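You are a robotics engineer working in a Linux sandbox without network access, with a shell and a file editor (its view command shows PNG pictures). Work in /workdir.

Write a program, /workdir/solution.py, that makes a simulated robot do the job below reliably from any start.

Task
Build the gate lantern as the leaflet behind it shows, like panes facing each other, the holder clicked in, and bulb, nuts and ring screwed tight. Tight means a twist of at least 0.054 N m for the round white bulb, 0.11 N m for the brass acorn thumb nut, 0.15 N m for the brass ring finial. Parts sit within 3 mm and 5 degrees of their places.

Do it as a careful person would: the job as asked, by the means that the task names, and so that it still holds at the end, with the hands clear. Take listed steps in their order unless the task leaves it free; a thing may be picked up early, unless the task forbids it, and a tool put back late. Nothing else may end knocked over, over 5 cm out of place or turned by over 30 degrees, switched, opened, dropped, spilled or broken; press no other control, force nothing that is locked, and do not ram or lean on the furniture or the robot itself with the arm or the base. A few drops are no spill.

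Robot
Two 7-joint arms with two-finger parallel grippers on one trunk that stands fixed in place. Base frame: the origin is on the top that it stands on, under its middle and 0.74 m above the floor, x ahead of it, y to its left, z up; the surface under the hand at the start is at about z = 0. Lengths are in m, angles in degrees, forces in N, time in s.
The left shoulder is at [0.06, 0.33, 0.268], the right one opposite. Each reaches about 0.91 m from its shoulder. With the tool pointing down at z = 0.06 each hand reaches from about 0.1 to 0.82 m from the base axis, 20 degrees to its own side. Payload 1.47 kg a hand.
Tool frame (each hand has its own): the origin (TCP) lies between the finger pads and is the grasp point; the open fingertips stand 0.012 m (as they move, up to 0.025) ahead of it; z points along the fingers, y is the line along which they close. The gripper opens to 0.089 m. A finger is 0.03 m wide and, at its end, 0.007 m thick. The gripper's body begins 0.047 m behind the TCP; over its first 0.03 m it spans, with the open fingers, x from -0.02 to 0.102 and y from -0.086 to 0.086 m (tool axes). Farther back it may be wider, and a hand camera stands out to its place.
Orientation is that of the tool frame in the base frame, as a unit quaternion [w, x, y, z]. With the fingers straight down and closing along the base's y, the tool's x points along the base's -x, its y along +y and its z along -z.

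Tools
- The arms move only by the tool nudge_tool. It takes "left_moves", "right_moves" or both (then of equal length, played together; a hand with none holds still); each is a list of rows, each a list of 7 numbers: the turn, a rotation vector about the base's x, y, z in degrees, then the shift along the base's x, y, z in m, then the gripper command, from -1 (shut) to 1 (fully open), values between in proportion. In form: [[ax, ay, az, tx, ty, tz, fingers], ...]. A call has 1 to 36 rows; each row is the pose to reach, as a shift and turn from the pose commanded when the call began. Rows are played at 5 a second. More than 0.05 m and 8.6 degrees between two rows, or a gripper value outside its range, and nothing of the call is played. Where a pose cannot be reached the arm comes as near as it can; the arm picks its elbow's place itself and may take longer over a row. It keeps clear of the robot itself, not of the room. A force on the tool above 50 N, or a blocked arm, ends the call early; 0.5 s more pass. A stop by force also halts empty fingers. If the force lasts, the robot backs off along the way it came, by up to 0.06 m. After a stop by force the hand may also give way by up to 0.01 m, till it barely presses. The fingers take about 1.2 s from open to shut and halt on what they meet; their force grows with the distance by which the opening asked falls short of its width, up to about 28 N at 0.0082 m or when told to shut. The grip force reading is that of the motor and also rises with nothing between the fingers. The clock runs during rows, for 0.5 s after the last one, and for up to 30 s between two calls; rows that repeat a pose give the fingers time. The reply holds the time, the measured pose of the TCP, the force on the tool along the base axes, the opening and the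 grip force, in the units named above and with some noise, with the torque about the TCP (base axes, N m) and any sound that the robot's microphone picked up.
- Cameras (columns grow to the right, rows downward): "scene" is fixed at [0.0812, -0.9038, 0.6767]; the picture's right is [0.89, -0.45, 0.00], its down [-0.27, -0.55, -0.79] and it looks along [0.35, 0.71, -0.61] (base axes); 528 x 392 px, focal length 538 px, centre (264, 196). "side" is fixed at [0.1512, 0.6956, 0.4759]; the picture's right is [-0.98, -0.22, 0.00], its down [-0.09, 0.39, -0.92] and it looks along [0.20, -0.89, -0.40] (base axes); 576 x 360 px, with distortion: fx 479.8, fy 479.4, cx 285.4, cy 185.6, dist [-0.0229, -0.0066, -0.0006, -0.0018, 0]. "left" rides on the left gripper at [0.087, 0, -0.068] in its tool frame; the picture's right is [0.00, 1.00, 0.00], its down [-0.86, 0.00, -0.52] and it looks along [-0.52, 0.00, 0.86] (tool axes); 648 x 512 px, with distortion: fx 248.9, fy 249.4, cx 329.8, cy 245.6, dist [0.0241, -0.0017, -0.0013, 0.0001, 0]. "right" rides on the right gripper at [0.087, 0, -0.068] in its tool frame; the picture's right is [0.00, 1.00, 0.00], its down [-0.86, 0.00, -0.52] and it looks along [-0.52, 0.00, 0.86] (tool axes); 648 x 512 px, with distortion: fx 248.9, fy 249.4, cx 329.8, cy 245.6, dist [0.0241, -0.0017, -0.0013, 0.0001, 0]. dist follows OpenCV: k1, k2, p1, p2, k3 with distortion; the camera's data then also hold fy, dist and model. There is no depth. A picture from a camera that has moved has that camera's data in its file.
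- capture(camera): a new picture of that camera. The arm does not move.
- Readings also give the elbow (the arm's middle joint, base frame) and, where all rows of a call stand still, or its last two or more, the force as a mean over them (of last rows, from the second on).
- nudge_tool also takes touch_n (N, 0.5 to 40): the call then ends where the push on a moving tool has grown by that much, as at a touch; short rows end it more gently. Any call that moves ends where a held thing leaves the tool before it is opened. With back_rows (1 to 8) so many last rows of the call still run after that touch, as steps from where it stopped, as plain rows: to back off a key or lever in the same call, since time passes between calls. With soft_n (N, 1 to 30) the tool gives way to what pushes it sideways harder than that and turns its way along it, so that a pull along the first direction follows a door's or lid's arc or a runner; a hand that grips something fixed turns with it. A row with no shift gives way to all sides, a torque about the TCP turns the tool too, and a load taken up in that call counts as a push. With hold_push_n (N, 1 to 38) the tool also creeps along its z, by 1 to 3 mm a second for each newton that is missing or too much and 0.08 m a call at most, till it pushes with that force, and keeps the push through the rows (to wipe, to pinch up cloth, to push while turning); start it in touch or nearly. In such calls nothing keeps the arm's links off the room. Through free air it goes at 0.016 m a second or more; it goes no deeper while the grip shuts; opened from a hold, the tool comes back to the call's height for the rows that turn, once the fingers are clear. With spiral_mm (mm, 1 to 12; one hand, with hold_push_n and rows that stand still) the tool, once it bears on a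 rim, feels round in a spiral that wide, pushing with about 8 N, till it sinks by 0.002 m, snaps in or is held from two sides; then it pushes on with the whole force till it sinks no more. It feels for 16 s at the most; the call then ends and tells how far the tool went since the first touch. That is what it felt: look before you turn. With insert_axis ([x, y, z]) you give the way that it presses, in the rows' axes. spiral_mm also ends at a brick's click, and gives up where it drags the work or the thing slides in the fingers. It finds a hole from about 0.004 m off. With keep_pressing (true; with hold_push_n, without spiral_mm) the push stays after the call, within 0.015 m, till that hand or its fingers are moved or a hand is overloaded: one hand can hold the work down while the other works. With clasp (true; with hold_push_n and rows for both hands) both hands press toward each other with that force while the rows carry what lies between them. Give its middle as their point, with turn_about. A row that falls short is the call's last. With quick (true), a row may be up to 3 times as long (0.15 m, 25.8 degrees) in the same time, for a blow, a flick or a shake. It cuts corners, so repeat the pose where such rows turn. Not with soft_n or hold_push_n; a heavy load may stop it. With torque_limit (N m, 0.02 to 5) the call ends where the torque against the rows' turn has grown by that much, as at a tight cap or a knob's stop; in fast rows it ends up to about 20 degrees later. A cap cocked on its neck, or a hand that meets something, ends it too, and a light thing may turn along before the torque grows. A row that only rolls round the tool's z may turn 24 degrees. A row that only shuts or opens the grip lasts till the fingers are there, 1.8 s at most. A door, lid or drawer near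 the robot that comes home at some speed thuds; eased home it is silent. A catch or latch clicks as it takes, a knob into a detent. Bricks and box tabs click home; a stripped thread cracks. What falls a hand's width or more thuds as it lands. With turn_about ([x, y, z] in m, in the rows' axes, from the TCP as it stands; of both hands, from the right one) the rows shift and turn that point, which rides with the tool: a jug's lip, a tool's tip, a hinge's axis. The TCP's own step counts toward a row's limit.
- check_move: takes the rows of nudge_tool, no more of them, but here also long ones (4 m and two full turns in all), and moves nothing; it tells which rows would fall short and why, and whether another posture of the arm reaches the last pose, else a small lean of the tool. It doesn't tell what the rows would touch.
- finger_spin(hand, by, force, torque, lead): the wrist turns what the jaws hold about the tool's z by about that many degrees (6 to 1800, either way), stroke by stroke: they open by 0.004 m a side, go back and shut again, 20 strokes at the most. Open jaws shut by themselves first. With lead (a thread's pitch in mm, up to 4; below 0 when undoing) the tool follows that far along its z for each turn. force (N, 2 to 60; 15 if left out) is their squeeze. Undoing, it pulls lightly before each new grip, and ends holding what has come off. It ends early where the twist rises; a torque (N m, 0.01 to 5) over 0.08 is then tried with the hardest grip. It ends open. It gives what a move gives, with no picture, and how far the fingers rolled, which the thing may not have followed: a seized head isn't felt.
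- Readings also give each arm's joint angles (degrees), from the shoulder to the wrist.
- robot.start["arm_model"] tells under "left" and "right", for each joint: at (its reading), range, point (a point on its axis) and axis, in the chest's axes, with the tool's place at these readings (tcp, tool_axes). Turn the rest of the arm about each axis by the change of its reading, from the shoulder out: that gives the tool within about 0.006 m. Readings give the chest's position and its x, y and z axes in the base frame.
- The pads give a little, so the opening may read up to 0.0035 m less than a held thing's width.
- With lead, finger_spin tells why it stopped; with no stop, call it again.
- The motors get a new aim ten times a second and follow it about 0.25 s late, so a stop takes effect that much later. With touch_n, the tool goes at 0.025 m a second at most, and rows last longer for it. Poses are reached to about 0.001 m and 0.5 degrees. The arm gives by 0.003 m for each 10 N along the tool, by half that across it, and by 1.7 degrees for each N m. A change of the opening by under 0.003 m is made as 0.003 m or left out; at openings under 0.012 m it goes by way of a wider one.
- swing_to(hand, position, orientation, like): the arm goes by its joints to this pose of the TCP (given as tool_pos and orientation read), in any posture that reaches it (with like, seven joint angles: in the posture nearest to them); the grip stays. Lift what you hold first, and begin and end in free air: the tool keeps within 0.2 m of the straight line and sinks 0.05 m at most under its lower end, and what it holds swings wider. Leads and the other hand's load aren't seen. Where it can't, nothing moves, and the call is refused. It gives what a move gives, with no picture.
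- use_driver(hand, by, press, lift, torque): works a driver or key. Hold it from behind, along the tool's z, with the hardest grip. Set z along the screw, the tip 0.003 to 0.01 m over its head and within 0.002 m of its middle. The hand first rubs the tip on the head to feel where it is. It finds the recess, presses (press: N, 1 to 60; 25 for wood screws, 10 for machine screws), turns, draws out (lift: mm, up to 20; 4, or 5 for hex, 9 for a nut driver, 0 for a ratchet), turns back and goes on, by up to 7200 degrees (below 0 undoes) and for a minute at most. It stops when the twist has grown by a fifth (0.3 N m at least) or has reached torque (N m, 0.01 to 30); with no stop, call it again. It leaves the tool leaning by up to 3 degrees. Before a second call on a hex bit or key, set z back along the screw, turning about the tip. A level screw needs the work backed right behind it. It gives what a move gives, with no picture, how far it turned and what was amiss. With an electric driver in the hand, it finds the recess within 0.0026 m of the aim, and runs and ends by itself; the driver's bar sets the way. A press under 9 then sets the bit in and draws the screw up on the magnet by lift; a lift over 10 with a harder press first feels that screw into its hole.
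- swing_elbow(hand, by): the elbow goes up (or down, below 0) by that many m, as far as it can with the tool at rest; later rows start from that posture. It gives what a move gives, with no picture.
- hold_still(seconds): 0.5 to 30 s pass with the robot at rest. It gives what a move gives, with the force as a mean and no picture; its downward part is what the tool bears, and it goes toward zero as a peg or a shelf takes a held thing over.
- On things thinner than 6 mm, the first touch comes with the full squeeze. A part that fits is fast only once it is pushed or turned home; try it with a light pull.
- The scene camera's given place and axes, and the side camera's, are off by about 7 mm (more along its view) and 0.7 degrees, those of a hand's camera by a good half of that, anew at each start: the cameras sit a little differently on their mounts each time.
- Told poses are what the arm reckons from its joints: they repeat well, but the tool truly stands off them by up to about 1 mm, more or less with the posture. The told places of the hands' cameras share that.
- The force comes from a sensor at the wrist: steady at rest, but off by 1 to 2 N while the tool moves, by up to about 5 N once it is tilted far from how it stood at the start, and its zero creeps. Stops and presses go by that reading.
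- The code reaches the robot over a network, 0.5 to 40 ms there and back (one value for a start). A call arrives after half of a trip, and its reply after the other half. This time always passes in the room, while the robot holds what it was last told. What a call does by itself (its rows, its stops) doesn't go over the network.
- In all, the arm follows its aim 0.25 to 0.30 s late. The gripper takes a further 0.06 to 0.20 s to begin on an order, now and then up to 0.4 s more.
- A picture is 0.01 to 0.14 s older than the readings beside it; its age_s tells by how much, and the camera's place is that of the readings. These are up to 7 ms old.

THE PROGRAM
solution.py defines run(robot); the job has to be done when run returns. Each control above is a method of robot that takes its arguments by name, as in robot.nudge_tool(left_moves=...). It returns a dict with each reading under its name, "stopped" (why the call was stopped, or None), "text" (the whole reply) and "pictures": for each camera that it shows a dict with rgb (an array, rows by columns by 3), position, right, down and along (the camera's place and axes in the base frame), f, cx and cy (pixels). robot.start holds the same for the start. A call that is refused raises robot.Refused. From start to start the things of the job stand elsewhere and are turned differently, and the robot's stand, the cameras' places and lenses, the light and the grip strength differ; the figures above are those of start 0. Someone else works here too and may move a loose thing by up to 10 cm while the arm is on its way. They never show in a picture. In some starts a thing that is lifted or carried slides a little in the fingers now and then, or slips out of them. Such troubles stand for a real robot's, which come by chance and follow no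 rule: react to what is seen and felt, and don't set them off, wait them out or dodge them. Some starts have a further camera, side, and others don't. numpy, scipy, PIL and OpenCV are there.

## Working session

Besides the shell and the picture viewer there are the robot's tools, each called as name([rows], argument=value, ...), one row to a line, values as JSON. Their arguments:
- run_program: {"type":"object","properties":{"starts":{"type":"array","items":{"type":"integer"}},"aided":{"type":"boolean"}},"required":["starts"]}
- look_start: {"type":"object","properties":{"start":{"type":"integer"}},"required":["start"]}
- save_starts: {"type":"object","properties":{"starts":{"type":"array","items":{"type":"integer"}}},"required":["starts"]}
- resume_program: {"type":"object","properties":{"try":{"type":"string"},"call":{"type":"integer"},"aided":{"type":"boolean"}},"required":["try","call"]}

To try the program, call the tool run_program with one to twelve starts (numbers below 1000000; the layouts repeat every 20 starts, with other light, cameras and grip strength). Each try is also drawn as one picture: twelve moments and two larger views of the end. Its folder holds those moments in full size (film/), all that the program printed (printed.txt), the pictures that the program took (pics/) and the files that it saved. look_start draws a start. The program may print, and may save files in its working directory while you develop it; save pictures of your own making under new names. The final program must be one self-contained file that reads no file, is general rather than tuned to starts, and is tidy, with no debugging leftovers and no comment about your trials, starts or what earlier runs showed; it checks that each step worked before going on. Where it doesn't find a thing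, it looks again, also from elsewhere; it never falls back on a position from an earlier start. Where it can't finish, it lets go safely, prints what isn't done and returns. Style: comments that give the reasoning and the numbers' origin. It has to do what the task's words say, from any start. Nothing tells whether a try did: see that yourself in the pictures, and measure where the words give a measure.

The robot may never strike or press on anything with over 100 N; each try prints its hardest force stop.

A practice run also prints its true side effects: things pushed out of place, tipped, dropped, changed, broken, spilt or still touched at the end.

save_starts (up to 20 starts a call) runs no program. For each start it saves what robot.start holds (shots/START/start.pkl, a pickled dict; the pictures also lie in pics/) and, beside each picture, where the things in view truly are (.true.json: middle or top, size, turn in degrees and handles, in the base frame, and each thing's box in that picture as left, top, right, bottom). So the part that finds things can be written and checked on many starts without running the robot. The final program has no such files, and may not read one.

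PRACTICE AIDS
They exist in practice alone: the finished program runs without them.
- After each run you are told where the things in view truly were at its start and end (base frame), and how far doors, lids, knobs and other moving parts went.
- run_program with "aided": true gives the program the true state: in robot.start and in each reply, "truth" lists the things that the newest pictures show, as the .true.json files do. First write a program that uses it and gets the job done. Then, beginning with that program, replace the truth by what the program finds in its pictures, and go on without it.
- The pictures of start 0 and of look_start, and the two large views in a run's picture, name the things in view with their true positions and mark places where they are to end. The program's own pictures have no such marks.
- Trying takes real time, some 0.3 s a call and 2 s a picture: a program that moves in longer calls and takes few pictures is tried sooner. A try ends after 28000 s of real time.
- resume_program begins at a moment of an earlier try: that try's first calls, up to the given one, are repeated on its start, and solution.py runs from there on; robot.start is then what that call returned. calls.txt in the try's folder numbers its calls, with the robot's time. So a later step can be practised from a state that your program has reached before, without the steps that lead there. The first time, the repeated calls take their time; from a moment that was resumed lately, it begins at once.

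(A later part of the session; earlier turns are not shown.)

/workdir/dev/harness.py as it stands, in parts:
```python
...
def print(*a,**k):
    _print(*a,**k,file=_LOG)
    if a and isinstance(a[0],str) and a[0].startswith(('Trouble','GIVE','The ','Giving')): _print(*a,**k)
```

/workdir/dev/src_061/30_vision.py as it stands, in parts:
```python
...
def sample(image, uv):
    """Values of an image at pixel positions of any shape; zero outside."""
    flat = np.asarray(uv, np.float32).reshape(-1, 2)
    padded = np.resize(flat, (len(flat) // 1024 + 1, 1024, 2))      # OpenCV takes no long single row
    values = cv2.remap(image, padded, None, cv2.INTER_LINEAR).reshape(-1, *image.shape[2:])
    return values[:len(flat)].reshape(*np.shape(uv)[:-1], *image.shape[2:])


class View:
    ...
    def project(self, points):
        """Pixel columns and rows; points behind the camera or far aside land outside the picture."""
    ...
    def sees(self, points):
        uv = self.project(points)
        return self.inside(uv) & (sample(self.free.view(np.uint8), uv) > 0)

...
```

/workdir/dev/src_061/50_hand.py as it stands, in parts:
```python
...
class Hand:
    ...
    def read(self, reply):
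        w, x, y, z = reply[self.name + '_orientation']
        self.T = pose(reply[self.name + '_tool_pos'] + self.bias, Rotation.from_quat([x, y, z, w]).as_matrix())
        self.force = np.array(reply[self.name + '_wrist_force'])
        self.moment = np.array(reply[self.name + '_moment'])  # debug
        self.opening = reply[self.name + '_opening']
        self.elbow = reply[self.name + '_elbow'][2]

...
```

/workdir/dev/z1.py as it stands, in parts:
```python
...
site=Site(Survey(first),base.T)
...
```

```bash
cd /workdir; cat dev/z1.txt; grep -v "capture" runs/062_start104/log.txt | cut -c1-230 | sed -n 1,130p
```

```text
[(5, 'right'), (7, 'right'), (10, 'right'), (12, 'right'), (15, 'right'), (18, 'left'), (21, 'left'), (23, 'left'), (26, 'left'), (28, 'left'), (32, 'left'), (35, 'left'), (37, 'left'), (40, 'left'), (45, 'right'), (48, 'right'), (50, 'right'), (53, 'right')]
[ 0.37099997 -0.05500006  0.012     ] [0.15899997 0.36099994] 0.0
1059 right [ 0.49 -0.46  0.32] [ True] [266. 294.] 0.45
1061 right [ 0.38 -0.36  0.32] [ True] [429. 249.] 0.4
1063 right [ 0.48 -0.19  0.32] [ True] [281. 347.] 0.54
1065 right [ 0.38 -0.15  0.32] [ True] [532. 280.] 0.52
1067 right [0.25 0.02 0.32] [ True] [383. 375.] 0.62
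1069 right [0.53 0.04 0.32] [False] [464. 389.] 0.73
1072 left [0.49 0.46 0.33] [False] [ 872. -301.] 1.07
1074 left [0.38 0.36 0.33] [False] [862. 248.] 0.95
1076 left [0.49 0.19 0.33] [False] [ 872. -301.] 0.83
1078 left [0.38 0.15 0.33] [False] [863. 162.] 0.76
1080 left [ 0.25 -0.02  0.33] [False] [ 872. -301.] 0.6
1082 left [ 0.54 -0.04  0.33] [False] [831. 150.] 0.67
1085 right [ 0.36 -0.13  0.26] [False] [ 872. -301.] 0.49
1087 right [ 0.45 -0.05  0.26] [False] [681. 302.] 0.59
1089 right [0.37 0.04 0.26] [ True] [247. 414.] 0.64
1091 right [ 0.28 -0.04  0.26] [False] [-210.  -68.] 0.55
1097 right [ 0.48 -0.4   0.32] [ True] [395. 297.] 0.45
1099 right [ 0.3  -0.2   0.32] [ True] [261. 306.] 0.46
1101 right [ 0.48 -0.22  0.32] [ True] [503. 299.] 0.52
1103 right [ 0.45 -0.04  0.32] [False] [199. 362.] 0.63
1106 right [ 0.48 -0.02  0.32] [ True] [622. 296.] 0.66
1109 left [0.48 0.4  0.33] [False] [862. 297.] 1.02
1111 left [0.3  0.2  0.33] [False] [ 872. -301.] 0.79
1113 left [0.49 0.22 0.33] [False] [774. 297.] 0.86
1115 left [0.45 0.04 0.33] [False] [ 872. -301.] 0.69
1117 left [0.48 0.02 0.33] [False] [652. 299.] 0.69
1120 right [ 0.36 -0.13  0.26] [False] [ 872. -301.] 0.49
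1122 right [ 0.45 -0.06  0.26] [False] [683. 301.] 0.59
1124 right [0.37 0.04 0.26] [ True] [247. 415.] 0.63
1126 right [ 0.28 -0.04  0.26] [False] [-210.  -67.] 0.55
[(0, -12.0), (90, -12.0)]
[[0.5 0.5 0.5 0.5 0.5 0.4 0.3 0.2 0.2 0.5 0.8 0.8 0.8]
 [0.5 0.4 0.4 0.5 0.6 0.6 0.5 0.3 0.2 0.5 0.8 0.8 0.8]
 [0.6 0.5 0.4 0.4 0.5 0.6 0.6 0.4 0.2 0.5 0.8 0.8 0.8]
 [0.6 0.5 0.4 0.4 0.4 0.7 0.8 0.5 0.2 0.5 0.8 0.8 0.8]
 [0.6 0.5 0.3 0.4 0.4 0.8 0.8 0.6 0.3 0.5 0.8 0.8 0.8]
 [0.6 0.7 0.5 0.4 0.5 0.8 0.8 0.6 0.2 0.5 0.8 0.8 0.8]
 [0.5 0.7 0.8 0.8 0.8 0.8 0.8 0.6 0.2 0.5 0.8 0.8 0.8]
 [0.5 0.7 0.8 0.8 0.8 0.8 0.8 0.5 0.2 0.5 0.8 0.8 0.8]
 [0.2 0.5 0.6 0.8 0.8 0.7 0.6 0.3 0.1 0.5 0.8 0.8 0.8]
 [0.  0.  0.2 0.4 0.4 0.4 0.3 0.1 0.1 0.4 0.8 0.8 0.8]
 [0.  0.  0.  0.  0.  0.  0.  0.  0.  0.4 0.8 0.8 0.8]
 [0.  0.  0.  0.  0.  0.  0.  0.  0.1 0.4 0.8 0.8 0.8]
 [0.  0.  0.  0.  0.  0.  0.  0.  0.  0.4 0.8 0.8 0.8]]
 guess [320. 364.   8.] True 0.88
 guess [372. 362.   8.] True 0.85
 guess [ 310. -496.    8.] True 0.84
 guess [312. 386.   8.] True 0.76
 guess [ 366. -442.    8.] True 0.75
 guess [ 312. -436.    8.] True 0.71
 guess [ 312. -448.    8.] True 0.71
 guess [ 188. -502.    8.] True 0.7
 guess [328. 366.   8.] False 0.93
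 guess [332. 366.   8.] False 0.93
 guess [370. 364.   8.] False 0.93
 guess [ 314. -494.    8.] False 0.84
 guess [ 368. -446.    8.] False 0.83
 guess [314. 384.   8.] False 0.81
 guess [ 314. -430.    8.] False 0.78
 guess [ 186. -502.    8.] False 0.73
 match [369. 362.   8.] False 0.33
 match [327. 365.   8.] False 0.29
 match [372. 366.   8.] True 0.31
 match [327. 357.   9.] False 0.14
 match [326. 366.   8.] True 0.24
[(0, -12.0), (90, -12.0)]
[[0.3 0.2 0.2 0.2 0.3 0.3 0.2 0.1 0.  0.5 0.7 0.7 0.7]
 [0.3 0.2 0.3 0.3 0.3 0.3 0.3 0.1 0.1 0.5 0.7 0.7 0.7]
 [0.3 0.2 0.3 0.4 0.4 0.5 0.4 0.2 0.1 0.5 0.7 0.7 0.7]
 [0.3 0.3 0.3 0.4 0.4 0.6 0.6 0.3 0.2 0.5 0.7 0.7 0.7]
 [0.4 0.4 0.4 0.5 0.6 0.7 0.7 0.5 0.3 0.5 0.7 0.7 0.7]
 [0.4 0.4 0.4 0.6 0.7 0.7 0.7 0.6 0.4 0.6 0.7 0.7 0.8]
 [0.4 0.5 0.5 0.7 0.7 0.7 0.7 0.5 0.4 0.6 0.7 0.8 0.8]
 [0.3 0.5 0.7 0.7 0.7 0.7 0.7 0.4 0.3 0.7 0.7 0.8 0.8]
 [0.3 0.5 0.7 0.7 0.7 0.7 0.6 0.3 0.2 0.6 0.7 0.8 0.8]
 [0.1 0.1 0.2 0.4 0.4 0.4 0.2 0.1 0.1 0.5 0.7 0.8 0.8]
 [0.  0.  0.  0.  0.  0.  0.  0.  0.1 0.5 0.7 0.8 0.8]
 [0.  0.  0.  0.  0.  0.  0.  0.  0.  0.4 0.7 0.8 0.8]
 [0.  0.  0.  0.  0.  0.  0.  0.  0.  0.4 0.7 0.8 0.8]]
 guess [328. 366.   8.] True 0.89
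 guess [372. 364.   8.] True 0.83
 guess [ 366. -444.    8.] True 0.7
 guess [ 310. -496.    8.] True 0.64
 guess [ 312. -428.    8.] True 0.62
 guess [ 188. -502.    8.] True 0.62
 guess [ 312. -456.    8.] True 0.56
 guess [260. 388.   8.] True 0.56
 guess [330. 362.   8.] False 0.92
 guess [370. 362.   8.] False 0.9
 guess [374. 362.   8.] False 0.9
 guess [ 364. -444.    8.] False 0.77
 guess [ 192. -502.    8.] False 0.7
 guess [ 314. -426.    8.] False 0.68
 guess [ 314. -490.    8.] False 0.68
 guess [314. 336.   8.] False 0.67
 match [371. 366.   8.] False 0.29
 match [374. 361.   8.] False 0.26
 match [330. 366.   9.] True 0.26
 match [332. 362.   8.] False 0.23
 match [372. 367.   8.] True 0.29
   [376] t=692.8 nudge r 2  p=[348.5, -55.1, 239.1] F=[0.3, 0.0, -0.2] Mz=0.01 w=88.7/0.1 j=[2, -18, 38, 129, 12, 65, -145] ez=0.56 
   [377] t=695.9 swing r  {'position': [0.3, -0.47, 0.34], 'orientation': [0.0, 1.0, 0.0, 0.0], 'like': [-25, -40, 0, 139, 0, 81, -28]} p=[299.4, -470.2, 340.3] F=[0.1, -0.3, -0.3] Mz=0.01 w=88.7/0.1 j=[-28, -39, -2, 132, -1, 87, 
   [378] t=698.0 nudge r 4  p=[400.3, -400.6, 260.7] F=[-0.1, -0.1, -0.3] Mz=0.0 w=88.7/0.0 j=[-23, -25, 10, 136, 4, 70, -16] ez=0.55 
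   [380] t=701.0 nudge r 12  p=[299.7, -280.7, 260.0] F=[0.3, 0.0, -0.2] Mz=0.01 w=88.7/0.1 j=[7, -48, 4, 150, 3, 78, -81] ez=0.50 
   [382] t=704.1 nudge r 12  p=[399.9, -219.0, 260.2] F=[0.1, 0.2, -0.1] Mz=-0.01 w=88.7/0.0 j=[-16, -27, 29, 134, 13, 70, 6] ez=0.55 
   [384] t=707.1 nudge r 12  p=[449.4, -120.6, 259.6] F=[0.2, -0.3, 0.3] Mz=0.02 w=88.7/0.0 j=[0, -7, 28, 118, 3, 68, -65] ez=0.56 
   [386] t=710.1 nudge r 12  p=[399.0, -19.2, 260.4] F=[0.5, -0.3, -0.2] Mz=0.01 w=88.7/0.0 j=[2, -4, 40, 115, 3, 68, 41] ez=0.56 
   [388] t=712.2 swing r  {'position': [0.3, -0.47, 0.34], 'orientation': [0.0, 1.0, 0.0, 0.0], 'like': [-25, -40, 0, 139, 0, 81, -28]} p=[299.0, -471.0, 340.5] F=[0.5, 0.1, -0.2] Mz=0.01 w=88.7/0.2 j=[-28, -39, -2, 132, -1, 87, -
   [389] t=713.6 nudge l 4  p=[401.5, 400.4, 259.9] F=[0.1, 0.2, 0.7] Mz=0.0 w=88.7/0.1 j=[-22, -25, 9, 135, 4, 70, -16] ez=0.56 
   [391] t=716.6 nudge l 12  p=[301.7, 281.1, 261.3] F=[-0.1, 0.6, -0.1] Mz=0.0 w=88.7/0.0 j=[6, -48, 4, 150, 3, 78, -82] ez=0.50 
   [393] t=719.8 nudge l 12  p=[401.3, 220.4, 260.6] F=[0.1, 0.1, 0.4] Mz=0.01 w=88.7/0.1 j=[-17, -27, 30, 134, 14, 70, 6] ez=0.55 
   [395] t=722.8 nudge l 12  p=[450.4, 120.7, 260.5] F=[-0.4, 0.1, 0.2] Mz=-0.01 w=88.7/0.1 j=[-2, -7, 28, 118, 3, 68, -65] ez=0.56 
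   [397] t=725.8 nudge l 12  p=[400.3, 21.2, 260.7] F=[-0.2, 0.3, 0.3] Mz=0.0 w=88.7/0.1 j=[1, -4, 40, 115, 2, 68, 40] ez=0.56 
   [399] t=731.8 swing l  {'position': [0.3, 0.47, 0.34], 'orientation': [0.0, 1.0, 0.0, 0.0], 'like': [-25, -40, 0, 139, 0, 81, -28]} p=[299.5, 471.4, 340.8] F=[-0.2, 0.2, 0.3] Mz=0.0 w=88.7/0.0 j=[-28, -39, -2, 132, -1, 87, -29]
   [400] t=734.8 nudge r 12  p=[350.0, -53.8, 188.1] F=[0.5, -0.8, -0.3] Mz=0.0 w=88.7/0.1 j=[-42, -49, 72, 131, 48, 75, 97] ez=0.47 
   [402] t=738.6 nudge r 12  p=[349.6, -55.0, 189.8] F=[0.2, -0.2, -0.4] Mz=0.0 w=88.7/0.1 j=[-30, -30, 67, 133, 31, 64, 20] ez=0.53 
   [404] t=741.6 nudge r 12  p=[350.2, -54.0, 189.0] F=[0.1, -0.2, -0.7] Mz=0.01 w=88.7/0.2 j=[-13, -18, 54, 135, 17, 58, -59] ez=0.56 
   [406] t=744.7 nudge r 12  p=[348.8, -54.3, 189.0] F=[0.0, -0.1, -0.4] Mz=0.01 w=88.7/0.1 j=[2, -14, 40, 135, 11, 56, -144] ez=0.56 
  on guide amber pane [ 1.3 -0.2  0.2] 2.9 0.1
  stock [('top ', 0.72), ('roof', 0.59), ('rain', 0.76), ('opal', 0.77), ('opal', 0.72), ('nut', 0.72), ('nut', 0.65), ('nut', 0.64), ('nut', 0.69), ('ambe', 0.85, 'lying'), ('ring', 0.46, 'lying')]
STATE 8_407 at call 407
== SEAT 8 amber pane
  grip left 6.0 2.3 0.25  -106 10 [-15.7  -0.   -2.8] [ 0. -0. -1.] [-0.01 -0.   -1.  ]
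   [408] t=764.6 nudge r 2  p=[348.5, -54.2, 239.4] F=[0.7, 0.3, -0.6] Mz=0.01 w=88.7/0.1 j=[3, -18, 37, 130, 12, 65, -145] ez=0.56 
   [409] t=767.6 swing r  {'position': [0.3, -0.47, 0.34], 'orientation': [0.0, 1.0, 0.0, 0.0], 'like': [-25, -40, 0, 139, 0, 81, -28]} p=[299.1, -470.3, 340.0] F=[0.4, 0.1, -0.3] Mz=0.01 w=88.7/0.0 j=[-28, -39, -2, 132, -1, 87, -
   [410] t=770.0 nudge l 9  p=[277.3, 293.6, 275.3] F=[-0.2, 0.5, 0.3] Mz=-0.01 w=88.7/0.0 j=[2, -54, 6, 150, 4, 84, -65] ez=0.48 
   [411] t=772.4 nudge l 9  p=[254.2, 116.6, 210.9] F=[0.0, 0.4, 0.4] Mz=0.0 w=88.7/0.0 j=[31, -37, 15, 151, 10, 65, -100] ez=0.53 
   [412] t=774.6 nudge l 8  p=[246.9, 57.5, 42.0] F=[0.0, 0.1, 0.6] Mz=0.0 w=88.7/0.1 j=[35, -4, 21, 158, 3, 25, -109] ez=0.56 
  seen [-0.3  2.  -0.3] [-1.4 -0.8 -2.5] -0.03
Trouble: the amber pane is not where it was.
   [414] t=775.5 nudge l 1  p=[247.2, 57.6, 42.3] F=[-0.1, 0.5, 0.4] Mz=0.0 w=88.7/0.1 j=[35, -4, 21, 158, 3, 25, -109] ez=0.56 
   [415] t=777.7 nudge l 4  p=[247.1, 57.1, 71.5] F=[0.0, 0.5, 0.3] Mz=0.0 w=88.7/0.0 j=[36, -10, 20, 157, 6, 32, -111] ez=0.56 
   [416] t=779.0 nudge l 4  p=[247.0, 57.8, 239.1] F=[-0.3, 0.2, 0.6] Mz=0.0 w=88.7/0.1 j=[36, -30, 17, 142, 9, 66, -115] ez=0.55 
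   [417] t=781.6 swing l  {'position': [0.3, 0.47, 0.34], 'orientation': [0.0, 1.0, 0.0, 0.0], 'like': [-25, -40, 0, 139, 0, 81, -28]} p=[300.0, 471.2, 339.7] F=[-0.1, 0.1, 0.5] Mz=0.02 w=88.7/0.0 j=[-27, -39, -2, 132, -2, 87, -29
   [418] t=783.0 nudge r 4  p=[418.8, -501.0, 260.0] F=[0.2, 0.3, -0.4] Mz=0.0 w=88.7/0.0 j=[-19, -15, -6, 127, -2, 68, -54] ez=0.56 
   [420] t=785.4 nudge r 5  p=[300.8, -359.5, 261.3] F=[0.2, -0.2, -0.3] Mz=0.01 w=88.7/0.0 j=[-20, -49, 9, 150, 7, 79, -14] ez=0.50 
   [422] t=788.5 nudge r 8  p=[439.0, -260.8, 259.9] F=[0.0, 0.0, -0.3] Mz=0.01 w=88.7/0.0 j=[-3, -18, 12, 130, 4, 68, -53] ez=0.56 
   [424] t=790.5 nudge r 7  p=[299.1, -159.7, 258.7] F=[0.2, 0.1, -0.6] Mz=0.01 w=88.7/0.1 j=[-2, -42, 30, 143, 20, 77, 6] ez=0.52 
   [426] t=792.7 nudge r 8  p=[219.8, -59.7, 260.7] F=[0.4, -0.1, -0.2] Mz=0.01 w=88.7/0.1 j=[19, -39, 32, 140, 20, 75, -30] ez=0.52 
   [428] t=794.7 nudge r 6  p=[460.4, -0.3, 259.6] F=[0.4, 0.0, -0.4] Mz=0.01 w=88.7/0.1 j=[3, 11, 40, 101, -7, 71, 15] ez=0.55 
   [430] t=797.3 swing r  {'position': [0.3, -0.47, 0.34], 'orientation': [0.0, 1.0, 0.0, 0.0], 'like': [-25, -40, 0, 139, 0, 81, -28]} p=[300.8, -469.8, 340.1] F=[0.0, -0.1, -0.4] Mz=0.01 w=88.7/0.0 j=[-27, -39, -2, 132, -1, 87, 
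   [431] t=798.6 nudge l 4  p=[420.9, 499.3, 260.2] F=[-0.4, 0.1, 0.1] Mz=0.0 w=88.7/0.0 j=[-18, -15, -6, 127, -2, 68, -54] ez=0.56 
   [433] t=800.3 nudge l 5  p=[300.4, 360.6, 260.9] F=[0.2, -0.1, 0.4] Mz=-0.01 w=88.7/0.1 j=[-19, -50, 9, 150, 6, 79, -14] ez=0.50 
   [435] t=802.5 nudge l 8  p=[442.0, 260.5, 260.4] F=[0.0, 0.3, 0.2] Mz=0.01 w=88.7/0.0 j=[-3, -16, 12, 128, 3, 69, -53] ez=0.56 
   [437] t=804.6 nudge l 7  p=[299.9, 161.2, 261.1] F=[0.4, 0.1, 0.6] Mz=0.0 w=88.7/0.0 j=[-2, -43, 29, 143, 20, 77, 5] ez=0.51 
   [439] t=806.8 nudge l 8  p=[221.2, 60.5, 260.7] F=[0.3, 0.4, 0.2] Mz=0.0 w=88.7/0.0 j=[19, -39, 32, 140, 20, 75, -30] ez=0.53 
   [441] t=809.4 nudge l 6  p=[459.9, 0.3, 261.5] F=[-0.1, 0.0, 0.0] Mz=-0.01 w=88.7/0.1 j=[3, 10, 40, 102, -7, 70, 14] ez=0.55 
   [443] t=817.6 swing l  {'position': [0.3, 0.47, 0.34], 'orientation': [0.0, 1.0, 0.0, 0.0], 'like': [-25, -40, 0, 139, 0, 81, -28]} p=[300.5, 469.7, 339.7] F=[0.0, 0.3, 0.4] Mz=-0.01 w=88.7/0.1 j=[-28, -39, -2, 132, -1, 87, -29
   [444] t=821.4 nudge r 12  p=[349.5, -53.4, 189.3] F=[0.0, 0.0, -0.3] Mz=0.02 w=88.7/0.0 j=[-42, -50, 72, 131, 48, 76, 97] ez=0.47 
   [446] t=824.6 nudge r 12  p=[349.3, -53.8, 189.2] F=[0.3, 0.0, -0.7] Mz=0.0 w=88.7/0.0 j=[-30, -30, 67, 133, 31, 63, 20] ez=0.53 
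   [448] t=827.7 nudge r 12  p=[349.6, -53.2, 189.0] F=[0.1, 0.0, -0.5] Mz=0.01 w=88.7/0.1 j=[-12, -18, 53, 134, 17, 58, -58] ez=0.56 
   [450] t=831.6 nudge r 12  p=[349.3, -53.2, 189.5] F=[0.1, 0.0, -0.4] Mz=0.02 w=88.7/0.1 j=[3, -14, 39, 135, 11, 56, -144] ez=0.56 
  on guide amber pane [2.3 0.5 0.3] 3.5 0.1
  stock [('top ', 0.73), ('roof', 0.58), ('rain', 0.72), ('opal', 0.65), ('opal', 0.69), ('nut', 0.71), ('nut', 0.67), ('nut', 0.65), ('nut', 0.65), ('ring', 0.49, 'lying'), ('ambe', 0.84, 'lying')]
STATE 8_451 at call 451
== SEAT 8 amber pane
  grip left 6.0 1.6 0.39  -118 10 [-15.7  -0.   41.8] [-0.  0. -1.] [ 0.01 -0.   -1.  ]
   [452] t=851.0 nudge r 2  p=[348.9, -53.0, 238.5] F=[0.3, -0.2, -0.2] Mz=0.01 w=88.7/0.1 j=[4, -18, 37, 130, 12, 65, -145] ez=0.56 
   [453] t=854.1 swing r  {'position': [0.3, -0.47, 0.34], 'orientation': [0.0, 1.0, 0.0, 0.0], 'like': [-25, -40, 0, 139, 0, 81, -28]} p=[299.9, -470.4, 339.7] F=[0.5, -0.1, -0.1] Mz=0.01 w=88.7/0.0 j=[-28, -39, -2, 132, -1, 87, 
   [454] t=856.5 nudge l 9  p=[303.7, 309.5, 275.6] F=[-0.3, 0.2, -0.1] Mz=-0.02 w=88.7/0.0 j=[0, -48, 4, 148, 3, 80, -68] ez=0.50 
   [455] t=859.7 nudge l 9  p=[305.9, 151.0, 211.1] F=[-0.1, 0.4, 0.0] Mz=0.0 w=88.7/0.1 j=[28, -33, 8, 149, 4, 63, -106] ez=0.54 
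   [456] t=861.9 nudge l 8  p=[305.9, 98.0, 41.0] F=[-0.2, 0.4, 0.3] Mz=0.01 w=88.7/0.1 j=[34, -2, 10, 156, 1, 26, -119] ez=0.56 
  seen [-0.4 -0.8 -0.9] [ 0.1 -0.5 -0.2] 0.82
  grip left 6.0 1.2 0.39  -118 10 [-15.7  -0.   42. ] [-0.  0. -1.] [ 0. -0. -1.]
   [458] t=864.5 nudge l 3  p=[307.3, 96.0, 37.9] F=[0.0, 0.4, 0.2] Mz=0.0 w=88.7/0.1 j=[34, -1, 10, 155, 0, 25, -118] ez=0.56 
   [459] t=865.5 nudge l 2 {'touch_n': 4.0} p=[307.1, 96.1, 29.8] F=[-0.1, 0.5, 0.4] Mz=-0.01 w=88.7/0.0 j=[34, 1, 10, 156, -1, 24, -118] ez=0.56 
   [460] t=867.7 nudge l 8 {'touch_n': 3} p=[307.0, 96.4, 24.2] F=[-0.2, 0.7, 1.0] Mz=0.0 w=88.7/0.1 j=[33, 2, 10, 156, -1, 22, -118] ez=0.56 stopped in row 8: TOUCH
   [461] t=868.5 nudge l 1  p=[306.9, 96.5, 27.2] F=[0.0, 0.1, 0.3] Mz=0.0 w=88.7/0.0 j=[33, 2, 10, 156, -1, 23, -118] ez=0.56 
   [462] t=872.7 nudge l 1  p=[307.1, 96.2, 27.7] F=[0.5, -0.8, 2.1] Mz=-0.01 w=79.2/24.1 j=[33, 1, 10, 156, -1, 23, -118] ez=0.56 
   [463] t=873.6 nudge l 4  p=[306.8, 96.2, 43.4] F=[0.0, 0.2, 0.6] Mz=-0.01 w=69.9/0.1 j=[34, -2, 10, 156, 0, 27, -119] ez=0.56 stopped in row 3: the held thing left the tool; the commanded pose is now the measured one
Trouble: the amber pane slipped out of the fingers.
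   [464] t=874.8 nudge l 1  p=[306.9, 96.4, 43.4] F=[-0.2, 0.2, 0.3] Mz=-0.01 w=78.0/0.1 j=[34, -2, 10, 156, 0, 27, -119] ez=0.56 
   [465] t=876.1 nudge l 3  p=[306.6, 96.2, 74.2] F=[-0.1, 0.2, 0.5] Mz=-0.01 w=78.0/0.1 j=[34, -8, 10, 155, 2, 33, -120] ez=0.56 
   [466] t=877.5 nudge l 4  p=[306.3, 95.4, 240.0] F=[-0.2, 0.4, 0.3] Mz=-0.01 w=78.0/0.0 j=[35, -26, 8, 140, 4, 66, -122] ez=0.55 
   [467] t=880.1 swing l  {'position': [0.3, 0.47, 0.34], 'orientation': [0.0, 1.0, 0.0, 0.0], 'like': [-25, -40, 0, 139, 0, 81, -28]} p=[300.0, 470.6, 340.3] F=[-0.1, 0.2, 0.4] Mz=-0.02 w=78.0/0.0 j=[-27, -39, -2, 132, -2, 87, -2
   [468] t=881.6 nudge r 4  p=[399.0, -400.2, 260.1] F=[0.4, 0.1, -0.1] Mz=0.01 w=88.7/0.2 j=[-23, -26, 9, 136, 4, 70, -16] ez=0.56 
   [470] t=884.7 nudge r 12  p=[299.4, -280.1, 260.6] F=[0.1, -0.2, -0.5] Mz=0.0 w=88.7/0.0 j=[6, -48, 4, 150, 3, 78, -81] ez=0.50 
   [472] t=887.7 nudge r 12  p=[399.3, -219.6, 260.5] F=[0.1, -0.5, -0.1] Mz=0.0 w=88.7/0.1 j=[-16, -27, 29, 134, 13, 70, 6] ez=0.55 
   [474] t=890.7 nudge r 12  p=[450.1, -120.8, 260.6] F=[0.2, 0.2, -0.4] Mz=0.02 w=88.7/0.1 j=[-1, -7, 28, 118, 3, 68, -64] ez=0.57 
   [476] t=893.9 nudge r 12  p=[399.4, -19.5, 259.6] F=[0.6, -0.3, -0.7] Mz=0.01 w=88.7/0.1 j=[2, -4, 40, 115, 3, 68, 40] ez=0.56 
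   [478] t=896.9 swing r  {'position': [0.3, -0.47, 0.34], 'orientation': [0.0, 1.0, 0.0, 0.0], 'like': [-25, -40, 0, 139, 0, 81, -28]} p=[301.1, -469.9, 339.9] F=[0.0, 0.2, -0.6] Mz=-0.01 w=88.7/0.1 j=[-27, -39, -2, 132, -1, 87, 
   [479] t=898.2 nudge l 4  p=[400.7, 400.0, 260.7] F=[-0.1, 0.3, 0.0] Mz=-0.01 w=88.7/0.1 j=[-22, -25, 8, 136, 4, 70, -16] ez=0.56 
   [481] t=901.2 nudge l 12  p=[301.0, 281.2, 260.9] F=[0.1, 0.3, 0.5] Mz=-0.01 w=88.7/0.0 j=[6, -48, 4, 150, 3, 78, -82] ez=0.50 
   [483] t=904.3 nudge l 12  p=[401.2, 221.2, 260.5] F=[0.3, 0.2, 0.1] Mz=-0.01 w=88.7/0.0 j=[-16, -26, 29, 133, 13, 71, 6] ez=0.55 
   [485] t=907.3 nudge l 12  p=[451.0, 120.1, 260.5] F=[-0.1, 0.2, -0.1] Mz=-0.01 w=88.7/0.1 j=[-1, -7, 28, 118, 3, 68, -65] ez=0.56 
   [487] t=910.4 nudge l 12  p=[400.4, 21.0, 260.8] F=[0.0, 0.1, 0.2] Mz=-0.02 w=88.7/0.1 j=[2, -4, 40, 115, 2, 68, 40] ez=0.56 
   [489] t=918.1 swing l  {'position': [0.3, 0.47, 0.34], 'orientation': [0.0, 1.0, 0.0, 0.0], 'like': [-25, -40, 0, 139, 0, 81, -28]} p=[299.1, 470.8, 339.7] F=[-0.2, 0.6, 0.3] Mz=-0.01 w=88.7/0.0 j=[-27, -39, -2, 132, -1, 87, -2
   [490] t=921.1 nudge r 12  p=[348.9, -53.7, 188.2] F=[0.4, 0.1, -0.1] Mz=0.02 w=88.7/0.0 j=[-42, -50, 72, 131, 48, 76, 97] ez=0.47 
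   [491] t=922.5 swing r  {'by': 0.09100000000000008} p=[349.1, -54.0, 188.5] F=[0.2, -0.2, -0.6] Mz=0.02 w=88.7/0.0 j=[-13, -18, 54, 135, 17, 58, 121] ez=0.56 
   [493] t=925.5 nudge r 12  p=[350.0, -55.2, 189.5] F=[0.1, -0.4, -0.2] Mz=0.01 w=88.7/0.1 j=[2, -14, 40, 135, 11, 56, 37] ez=0.56 
   [495] t=928.5 nudge r 12  p=[349.5, -54.7, 188.6] F=[-0.1, -0.2, -0.7] Mz=0.01 w=88.7/0.1 j=[14, -12, 28, 135, 7, 56, -50] ez=0.56 
   [497] t=931.5 nudge r 12  p=[349.1, -54.8, 189.2] F=[0.1, -0.3, -0.3] Mz=0.02 w=88.7/0.0 j=[24, -11, 19, 135, 4, 56, -138] ez=0.56 
  on guide amber pane [-1.7  1.5  0.1] 4.1 0.08
  stock [('top ', 0.71), ('roof', 0.59), ('rain', 0.72), ('opal', 0.78), ('opal', 0.73), ('nut', 0.73), ('nut', 0.65), ('nut', 0.63), ('nut', 0.67), ('ring', 0.47, 'lying'), ('ambe', 0.83, 'lying')]
STATE 8_498 at call 498
== SEAT 8 amber pane
  grip left 6.0 2.7 0.03  61 10 [-15.7  -0.   42. ] [-0.    0.01 -1.  ] [-0.  0. -1.]
   [499] t=947.8 nudge r 2  p=[348.5, -54.6, 239.6] F=[0.0, -0.1, -0.5] Mz=0.0 w=88.7/0.0 j=[25, -15, 18, 130, 4, 64, -138] ez=0.56 
   [500] t=950.8 swing r  {'position': [0.3, -0.47, 0.34], 'orientation': [0.0, 1.0, 0.0, 0.0], 'like': [-25, -40, 0, 139, 0, 81, -28]} p=[300.1, -469.4, 339.9] F=[0.4, 0.4, -0.3] Mz=0.0 w=88.7/0.0 j=[-28, -39, -2, 132, -1, 87, -2
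   [501] t=952.7 nudge l 7  p=[308.1, 182.1, 223.1] F=[0.0, 0.5, 0.4] Mz=-0.01 w=88.7/0.1 j=[-17, -48, 39, 148, 28, 75, 18] ez=0.49 
   [502] t=954.8 nudge l 7  p=[310.6, 100.0, 41.9] F=[-0.3, 0.1, 0.5] Mz=-0.01 w=88.7/0.1 j=[-42, -21, 90, 153, 39, 34, 33] ez=0.54 
  seen [ 0.3 -0.9 -0.9] [-0.2 -0.3 -0.5] 0.82
  grip left 6.0 2.0 0.03  61 10 [-15.7  -0.   42. ] [-0.  0. -1.] [ 0.  0. -1.]
   [504] t=957.4 nudge l 3  p=[310.6, 101.6, 37.6] F=[0.2, 0.1, 0.6] Mz=-0.01 w=88.7/0.1 j=[-44, -20, 92, 153, 39, 32, 32] ez=0.54 
   [505] t=958.4 nudge l 2 {'touch_n': 4.0} p=[310.9, 101.7, 29.7] F=[-0.3, 0.3, 0.4] Mz=-0.01 w=88.7/0.1 j=[-48, -19, 97, 153, 40, 30, 31] ez=0.54 
   [506] t=960.6 nudge l 9 {'touch_n': 3} p=[310.6, 101.3, 24.3] F=[0.0, 0.1, 0.9] Mz=-0.02 w=88.7/0.0 j=[-52, -19, 101, 153, 41, 29, 31] ez=0.54 stopped in row 9: TOUCH
   [507] t=961.4 nudge l 1  p=[310.4, 101.4, 27.2] F=[0.5, 0.2, 0.6] Mz=-0.01 w=88.7/0.0 j=[-50, -19, 99, 153, 40, 30, 31] ez=0.54 
  slide 15 [218.  89.  14.] 18
   [508] t=963.2 nudge l 1  p=[310.8, 101.2, 28.0] F=[-2.1, 1.6, 5.5] Mz=-0.02 w=79.2/13.2 j=[-50, -19, 99, 153, 40, 30, 31] ez=0.54 
   [509] t=966.8 nudge l 15  p=[221.9, 90.1, 28.0] F=[2.2, 1.2, 5.2] Mz=-0.03 w=79.2/12.9 j=[-12, -21, 78, 163, 46, 30, 24] ez=0.55 
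   [510] t=968.8 nudge l 3  p=[222.3, 90.4, 28.0] F=[-0.4, 0.2, 0.4] Mz=-0.01 w=88.7/0.1 j=[-12, -21, 78, 163, 46, 30, 24] ez=0.55 
   [511] t=970.0 nudge l 3  p=[221.1, 90.2, 57.2] F=[0.2, 0.3, 0.3] Mz=-0.02 w=88.7/0.1 j=[-3, -30, 68, 162, 46, 40, 24] ez=0.53 
  grip left 6.0 3.0 0.06  62 10 [ 8.7 -0.  15. ] [-0.  0. -1.] [-0.  0.  1.]
   [512] t=974.0 nudge l 10  p=[189.5, 89.5, 39.8] F=[-0.1, -0.1, 0.6] Mz=-0.01 w=88.7/0.0 j=[4, -28, 70, 165, 49, 36, 28] ez=0.54 
  seen [ 0.5  0.2 -0.1] [ 2.2  0.6 -0.2] 0.42
  grip left 6.0 3.0 0.05  62 10 [ 8.7  0.  14.9] [-0.    0.04 -1.  ] [0.01 0.   1.  ]
   [514] t=975.8 nudge l 3  p=[191.7, 88.6, 38.2] F=[0.1, 0.2, 0.3] Mz=-0.02 w=88.7/0.1 j=[0, -27, 72, 164, 46, 36, 30] ez=0.54 
   [515] t=977.0 nudge l 3 {'touch_n': 4.0} p=[191.0, 88.7, 23.5] F=[-0.2, 0.4, 0.6] Mz=-0.01 w=88.7/0.1 j=[-5, -22, 78, 164, 45, 31, 31] ez=0.54 
   [516] t=978.4 nudge l 1  p=[191.2, 88.8, 23.7] F=[-0.3, 0.6, 1.6] Mz=-0.01 w=79.5/24.1 j=[-5, -22, 78, 164, 45, 31, 31] ez=0.54 
   [517] t=979.8 nudge l 4  p=[191.5, 88.7, 54.0] F=[-0.1, 0.4, 0.1] Mz=-0.02 w=79.5/22.7 j=[4, -31, 67, 163, 45, 42, 30] ez=0.53 
   [518] t=982.7 nudge l 12  p=[257.5, 53.1, 221.3] F=[-0.1, 0.1, 0.4] Mz=-0.01 w=79.5/23.8 j=[17, -40, 28, 152, 36, 58, -11] ez=0.52 
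   [519] t=985.5 nudge l 11  p=[362.3, -3.6, 266.7] F=[-0.4, 0.1, 0.4] Mz=0.04 w=79.5/23.7 j=[32, -20, 3, 143, 58, 45, -94] ez=0.56 
  load [-0.24  0.68  0.49] [-0.11  0.34 -0.1 ] [0.23 0.24] 0 1
   [521] t=988.5 nudge r 11  p=[359.3, -89.6, 336.1] F=[0.1, 0.4, -0.2] Mz=0.01 w=34.8/0.1 j=[-10, -35, 19, 139, 58, 77, -9] ez=0.54 
  offered [-1.   0.  -0.2] [-1.4  0.6 -0. ] [0.80413284]
   [523] t=989.7 nudge r 3  p=[359.7, -87.7, 338.5] F=[0.1, 0.3, -0.5] Mz=0.0 w=14.8/0.0 j=[-10, -35, 20, 138, 57, 78, -6] ez=0.54 
   [524] t=992.1 nudge r 9 {'touch_n': 4.0} p=[359.8, -58.0, 308.1] F=[-0.1, 0.4, -0.4] Mz=0.0 w=14.8/0.0 j=[-8, -33, 25, 141, 61, 71, -7] ez=0.54 
   [525] t=993.5 nudge r 1  p=[359.7, -58.0, 308.0] F=[-0.1, 0.6, -0.4] Mz=-0.03 w=2.9/25.0 j=[-8, -33, 25, 141, 61, 71, -7] ez=0.54 
   [526] t=994.4 nudge l 1  p=[362.1, -3.4, 266.5] F=[-0.2, 0.0, 0.5] Mz=0.01 w=88.7/0.1 j=[32, -20, 3, 143, 58, 45, -94] ez=0.56 
   [527] t=996.6 nudge l 4  p=[361.9, 17.0, 287.1] F=[0.0, -0.1, 0.4] Mz=0.0 w=88.7/0.0 j=[30, -24, 1, 143, 54, 49, -91] ez=0.56 
```

View /workdir/v/z1.png

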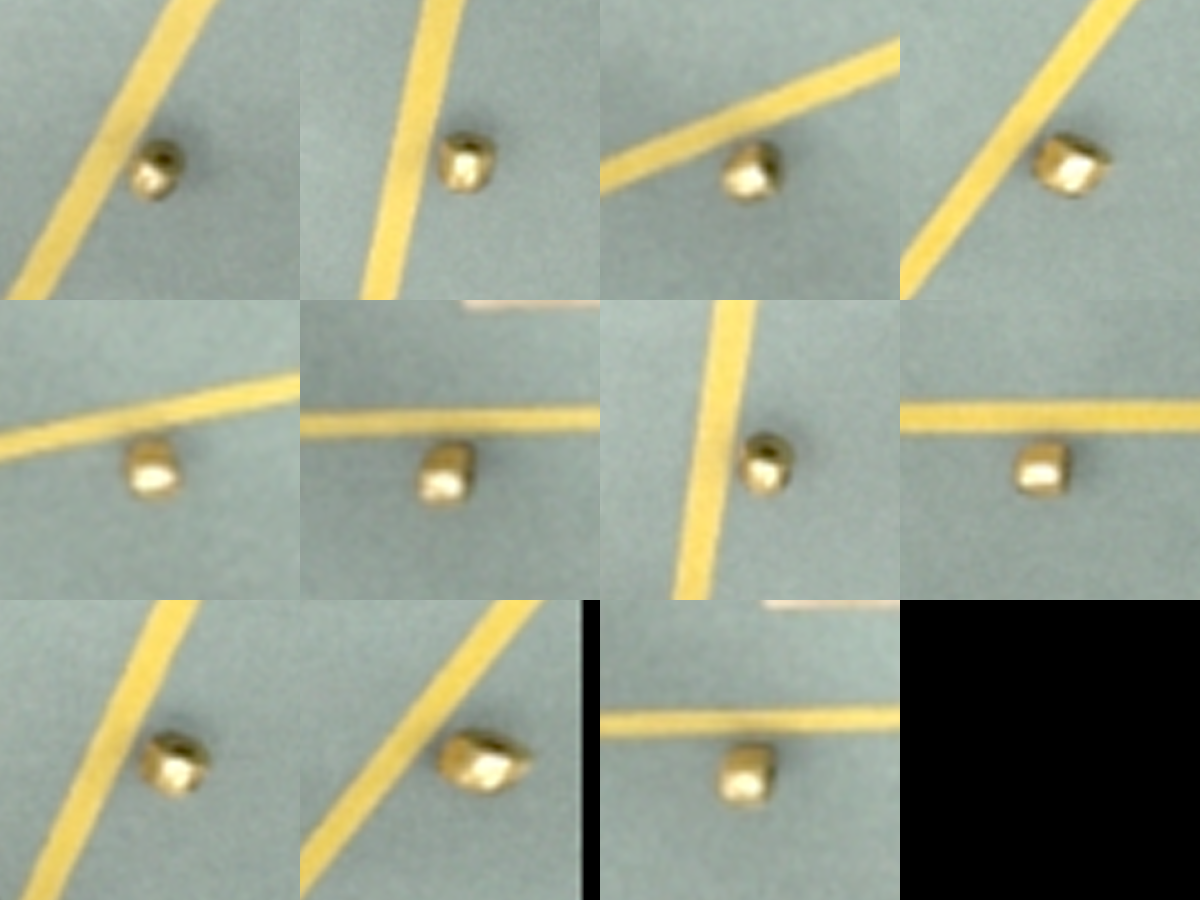

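```bash
cd /workdir; grep -n "def colour" -A32 src/30_vision.py; awk 'length>120 {print FILENAME": "FNR": "length}' src/* | head -20; cd dev; cat > z2.py <<'E'
exec(open('z1.py').read().split("P=np.array([0.185")[0])
pickle.dump((mount,wood,site.board,site.half,site.lantern.T),open('z2.pkl','wb'))
P=np.array([0.185,-0.514,0.004])
for v in last:
    if v.sees(P[None])[0] and np.linalg.norm(v.eye-P)<0.5:
        print(v.n,v.wood.round(),'tape',sample(v.smooth,v.project(np.array([[0.25,-0.498,0],[0.22,-0.498,0]]))).round().tolist(),'nut',sample(v.smooth,v.project(P+np.array([[0,0,0.004],[0,0,0.008],[0.004,0,0.004],[-0.004,0,0.004]]))).round().tolist())
E
time PYTHONPATH=.:$PYTHONPATH python z2.py
```

```text
145:    def colour(self, name):
146-        """How well each pixel fits a material. The tints are logarithms of ratios to the board's wood, which
147-        takes out the light and the camera's cast; the limits lie between the materials' measured clusters."""
148-        red, light, blue = np.moveaxis(np.log(self.smooth / self.wood + 0.03), 2, 0)
149-        red, blue = red - light, blue - light
150-        grey = ramp(blue, 0.05, 0.13) * ramp(red, -0.23, -0.19)
151-        dark = ramp(light, -0.9, -1.3) * ramp(red, 0.1, 0)
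152-        return {'grey': lambda: grey * ramp(light, -0.5, -0.2),
153-                'white': lambda: grey * ramp(light, -0.22, 0.1),
154-                'black': lambda: np.maximum(grey * ramp(light, -0.12, -0.42), dark),
155-                'copper': lambda: ramp(red, 0.12, 0.25) * ramp(blue + 1.3 * red, -0.05, 0.1),
156-                'brown': lambda: ramp(red, 0.03, 0.09) * ramp(red, 0.3, 0.2) * ramp(blue, -0.3, -0.2),
157-                'amber': lambda: ramp(blue, -0.1, -0.3) * ramp(blue + 1.3 * red, 0.05, -0.1) * ramp(red, 0, 0.1),
158-                'brass': lambda: ramp(blue, -0.06, -0.25) * ramp(blue + 1.3 * red, 0, -0.15) * ramp(red, -0.2, -0.1),
159-                'wood': lambda: ramp(np.hypot(red, blue), 0.12, 0.06),
160-                'vivid': lambda: ramp(np.maximum(np.abs(red), blue), 0.4, 0.55)}[name]().astype(np.float32)
161-
162-
163-# ---------------------------------------------------------------- fitting a shape to pictures
164-
165-def moved(T, step, pivot):
166-    """T after a step (mm and degrees, along the pivot's axes) about the pivot."""
167-    return pivot @ pose(step[:3] * MM, turn(step[3:], 1)) @ inv(pivot) @ T
168-
169-
170-def fit(mesh, T, views, pivot, spread, blockers=(), held_in=None, reaches=(4, 3, 2, 1.5, 1.5)):
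171-    """The pose near T at which the mesh's lines lie on the pictures' edges.
172-    spread tells how far off T may be, in mm and degrees along the pivot's axes. Blur makes things look some
173-    0.4 pixels larger or smaller all round; that is a seventh unknown, or it would be taken for nearness."""
174-    total, prior = np.zeros(7), np.r_[spread, 0.4] ** -2.0
175-    for reach in reaches:
176-        A, b = np.diag(prior), -prior * total
177-        for view in views:
src/60_site.py: 114: 122
src/60_site.py: 139: 126
src/60_site.py: 212: 121
src/70_builder.py: 102: 121
src/70_builder.py: 150: 150
src/70_builder.py: 189: 288
src/70_builder.py: 224: 145
src/70_builder.py: 381: 190
src/70_builder.py: 504: 150
src/70_builder.py: 582: 158
[(5, 'right'), (7, 'right'), (10, 'right'), (12, 'right'), (15, 'right'), (18, 'left'), (21, 'left'), (23, 'left'), (26, 'left'), (28, 'left'), (32, 'left'), (35, 'left'), (37, 'left'), (40, 'left'), (45, 'right'), (48, 'right'), (50, 'right'), (53, 'right')]
[ 0.37099997 -0.05500006  0.012     ] [0.15899997 0.36099994] 0.0
1059 [212. 183. 142.] tape [[236.0, 207.0, 108.0], [223.0, 197.0, 105.0]] nut [[107.0, 92.0, 46.0], [204.0, 180.0, 121.0], [77.0, 69.0, 31.0], [196.0, 171.0, 112.0]]
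1061 [212. 183. 142.] tape [[232.0, 201.0, 91.0], [233.0, 202.0, 98.0]] nut [[186.0, 168.0, 103.0], [246.0, 242.0, 182.0], [92.0, 80.0, 34.0], [197.0, 175.0, 104.0]]
1097 [212. 183. 142.] tape [[246.0, 227.0, 120.0], [239.0, 215.0, 115.0]] nut [[146.0, 127.0, 68.0], [236.0, 223.0, 159.0], [85.0, 73.0, 30.0], [213.0, 190.0, 124.0]]
1099 [212. 183. 142.] tape [[207.0, 183.0, 85.0], [206.0, 185.0, 90.0]] nut [[170.0, 138.0, 71.0], [237.0, 226.0, 183.0], [126.0, 105.0, 52.0], [171.0, 139.0, 70.0]]
real	0m6.307s
user	0m6.435s
sys	0m0.213s
```

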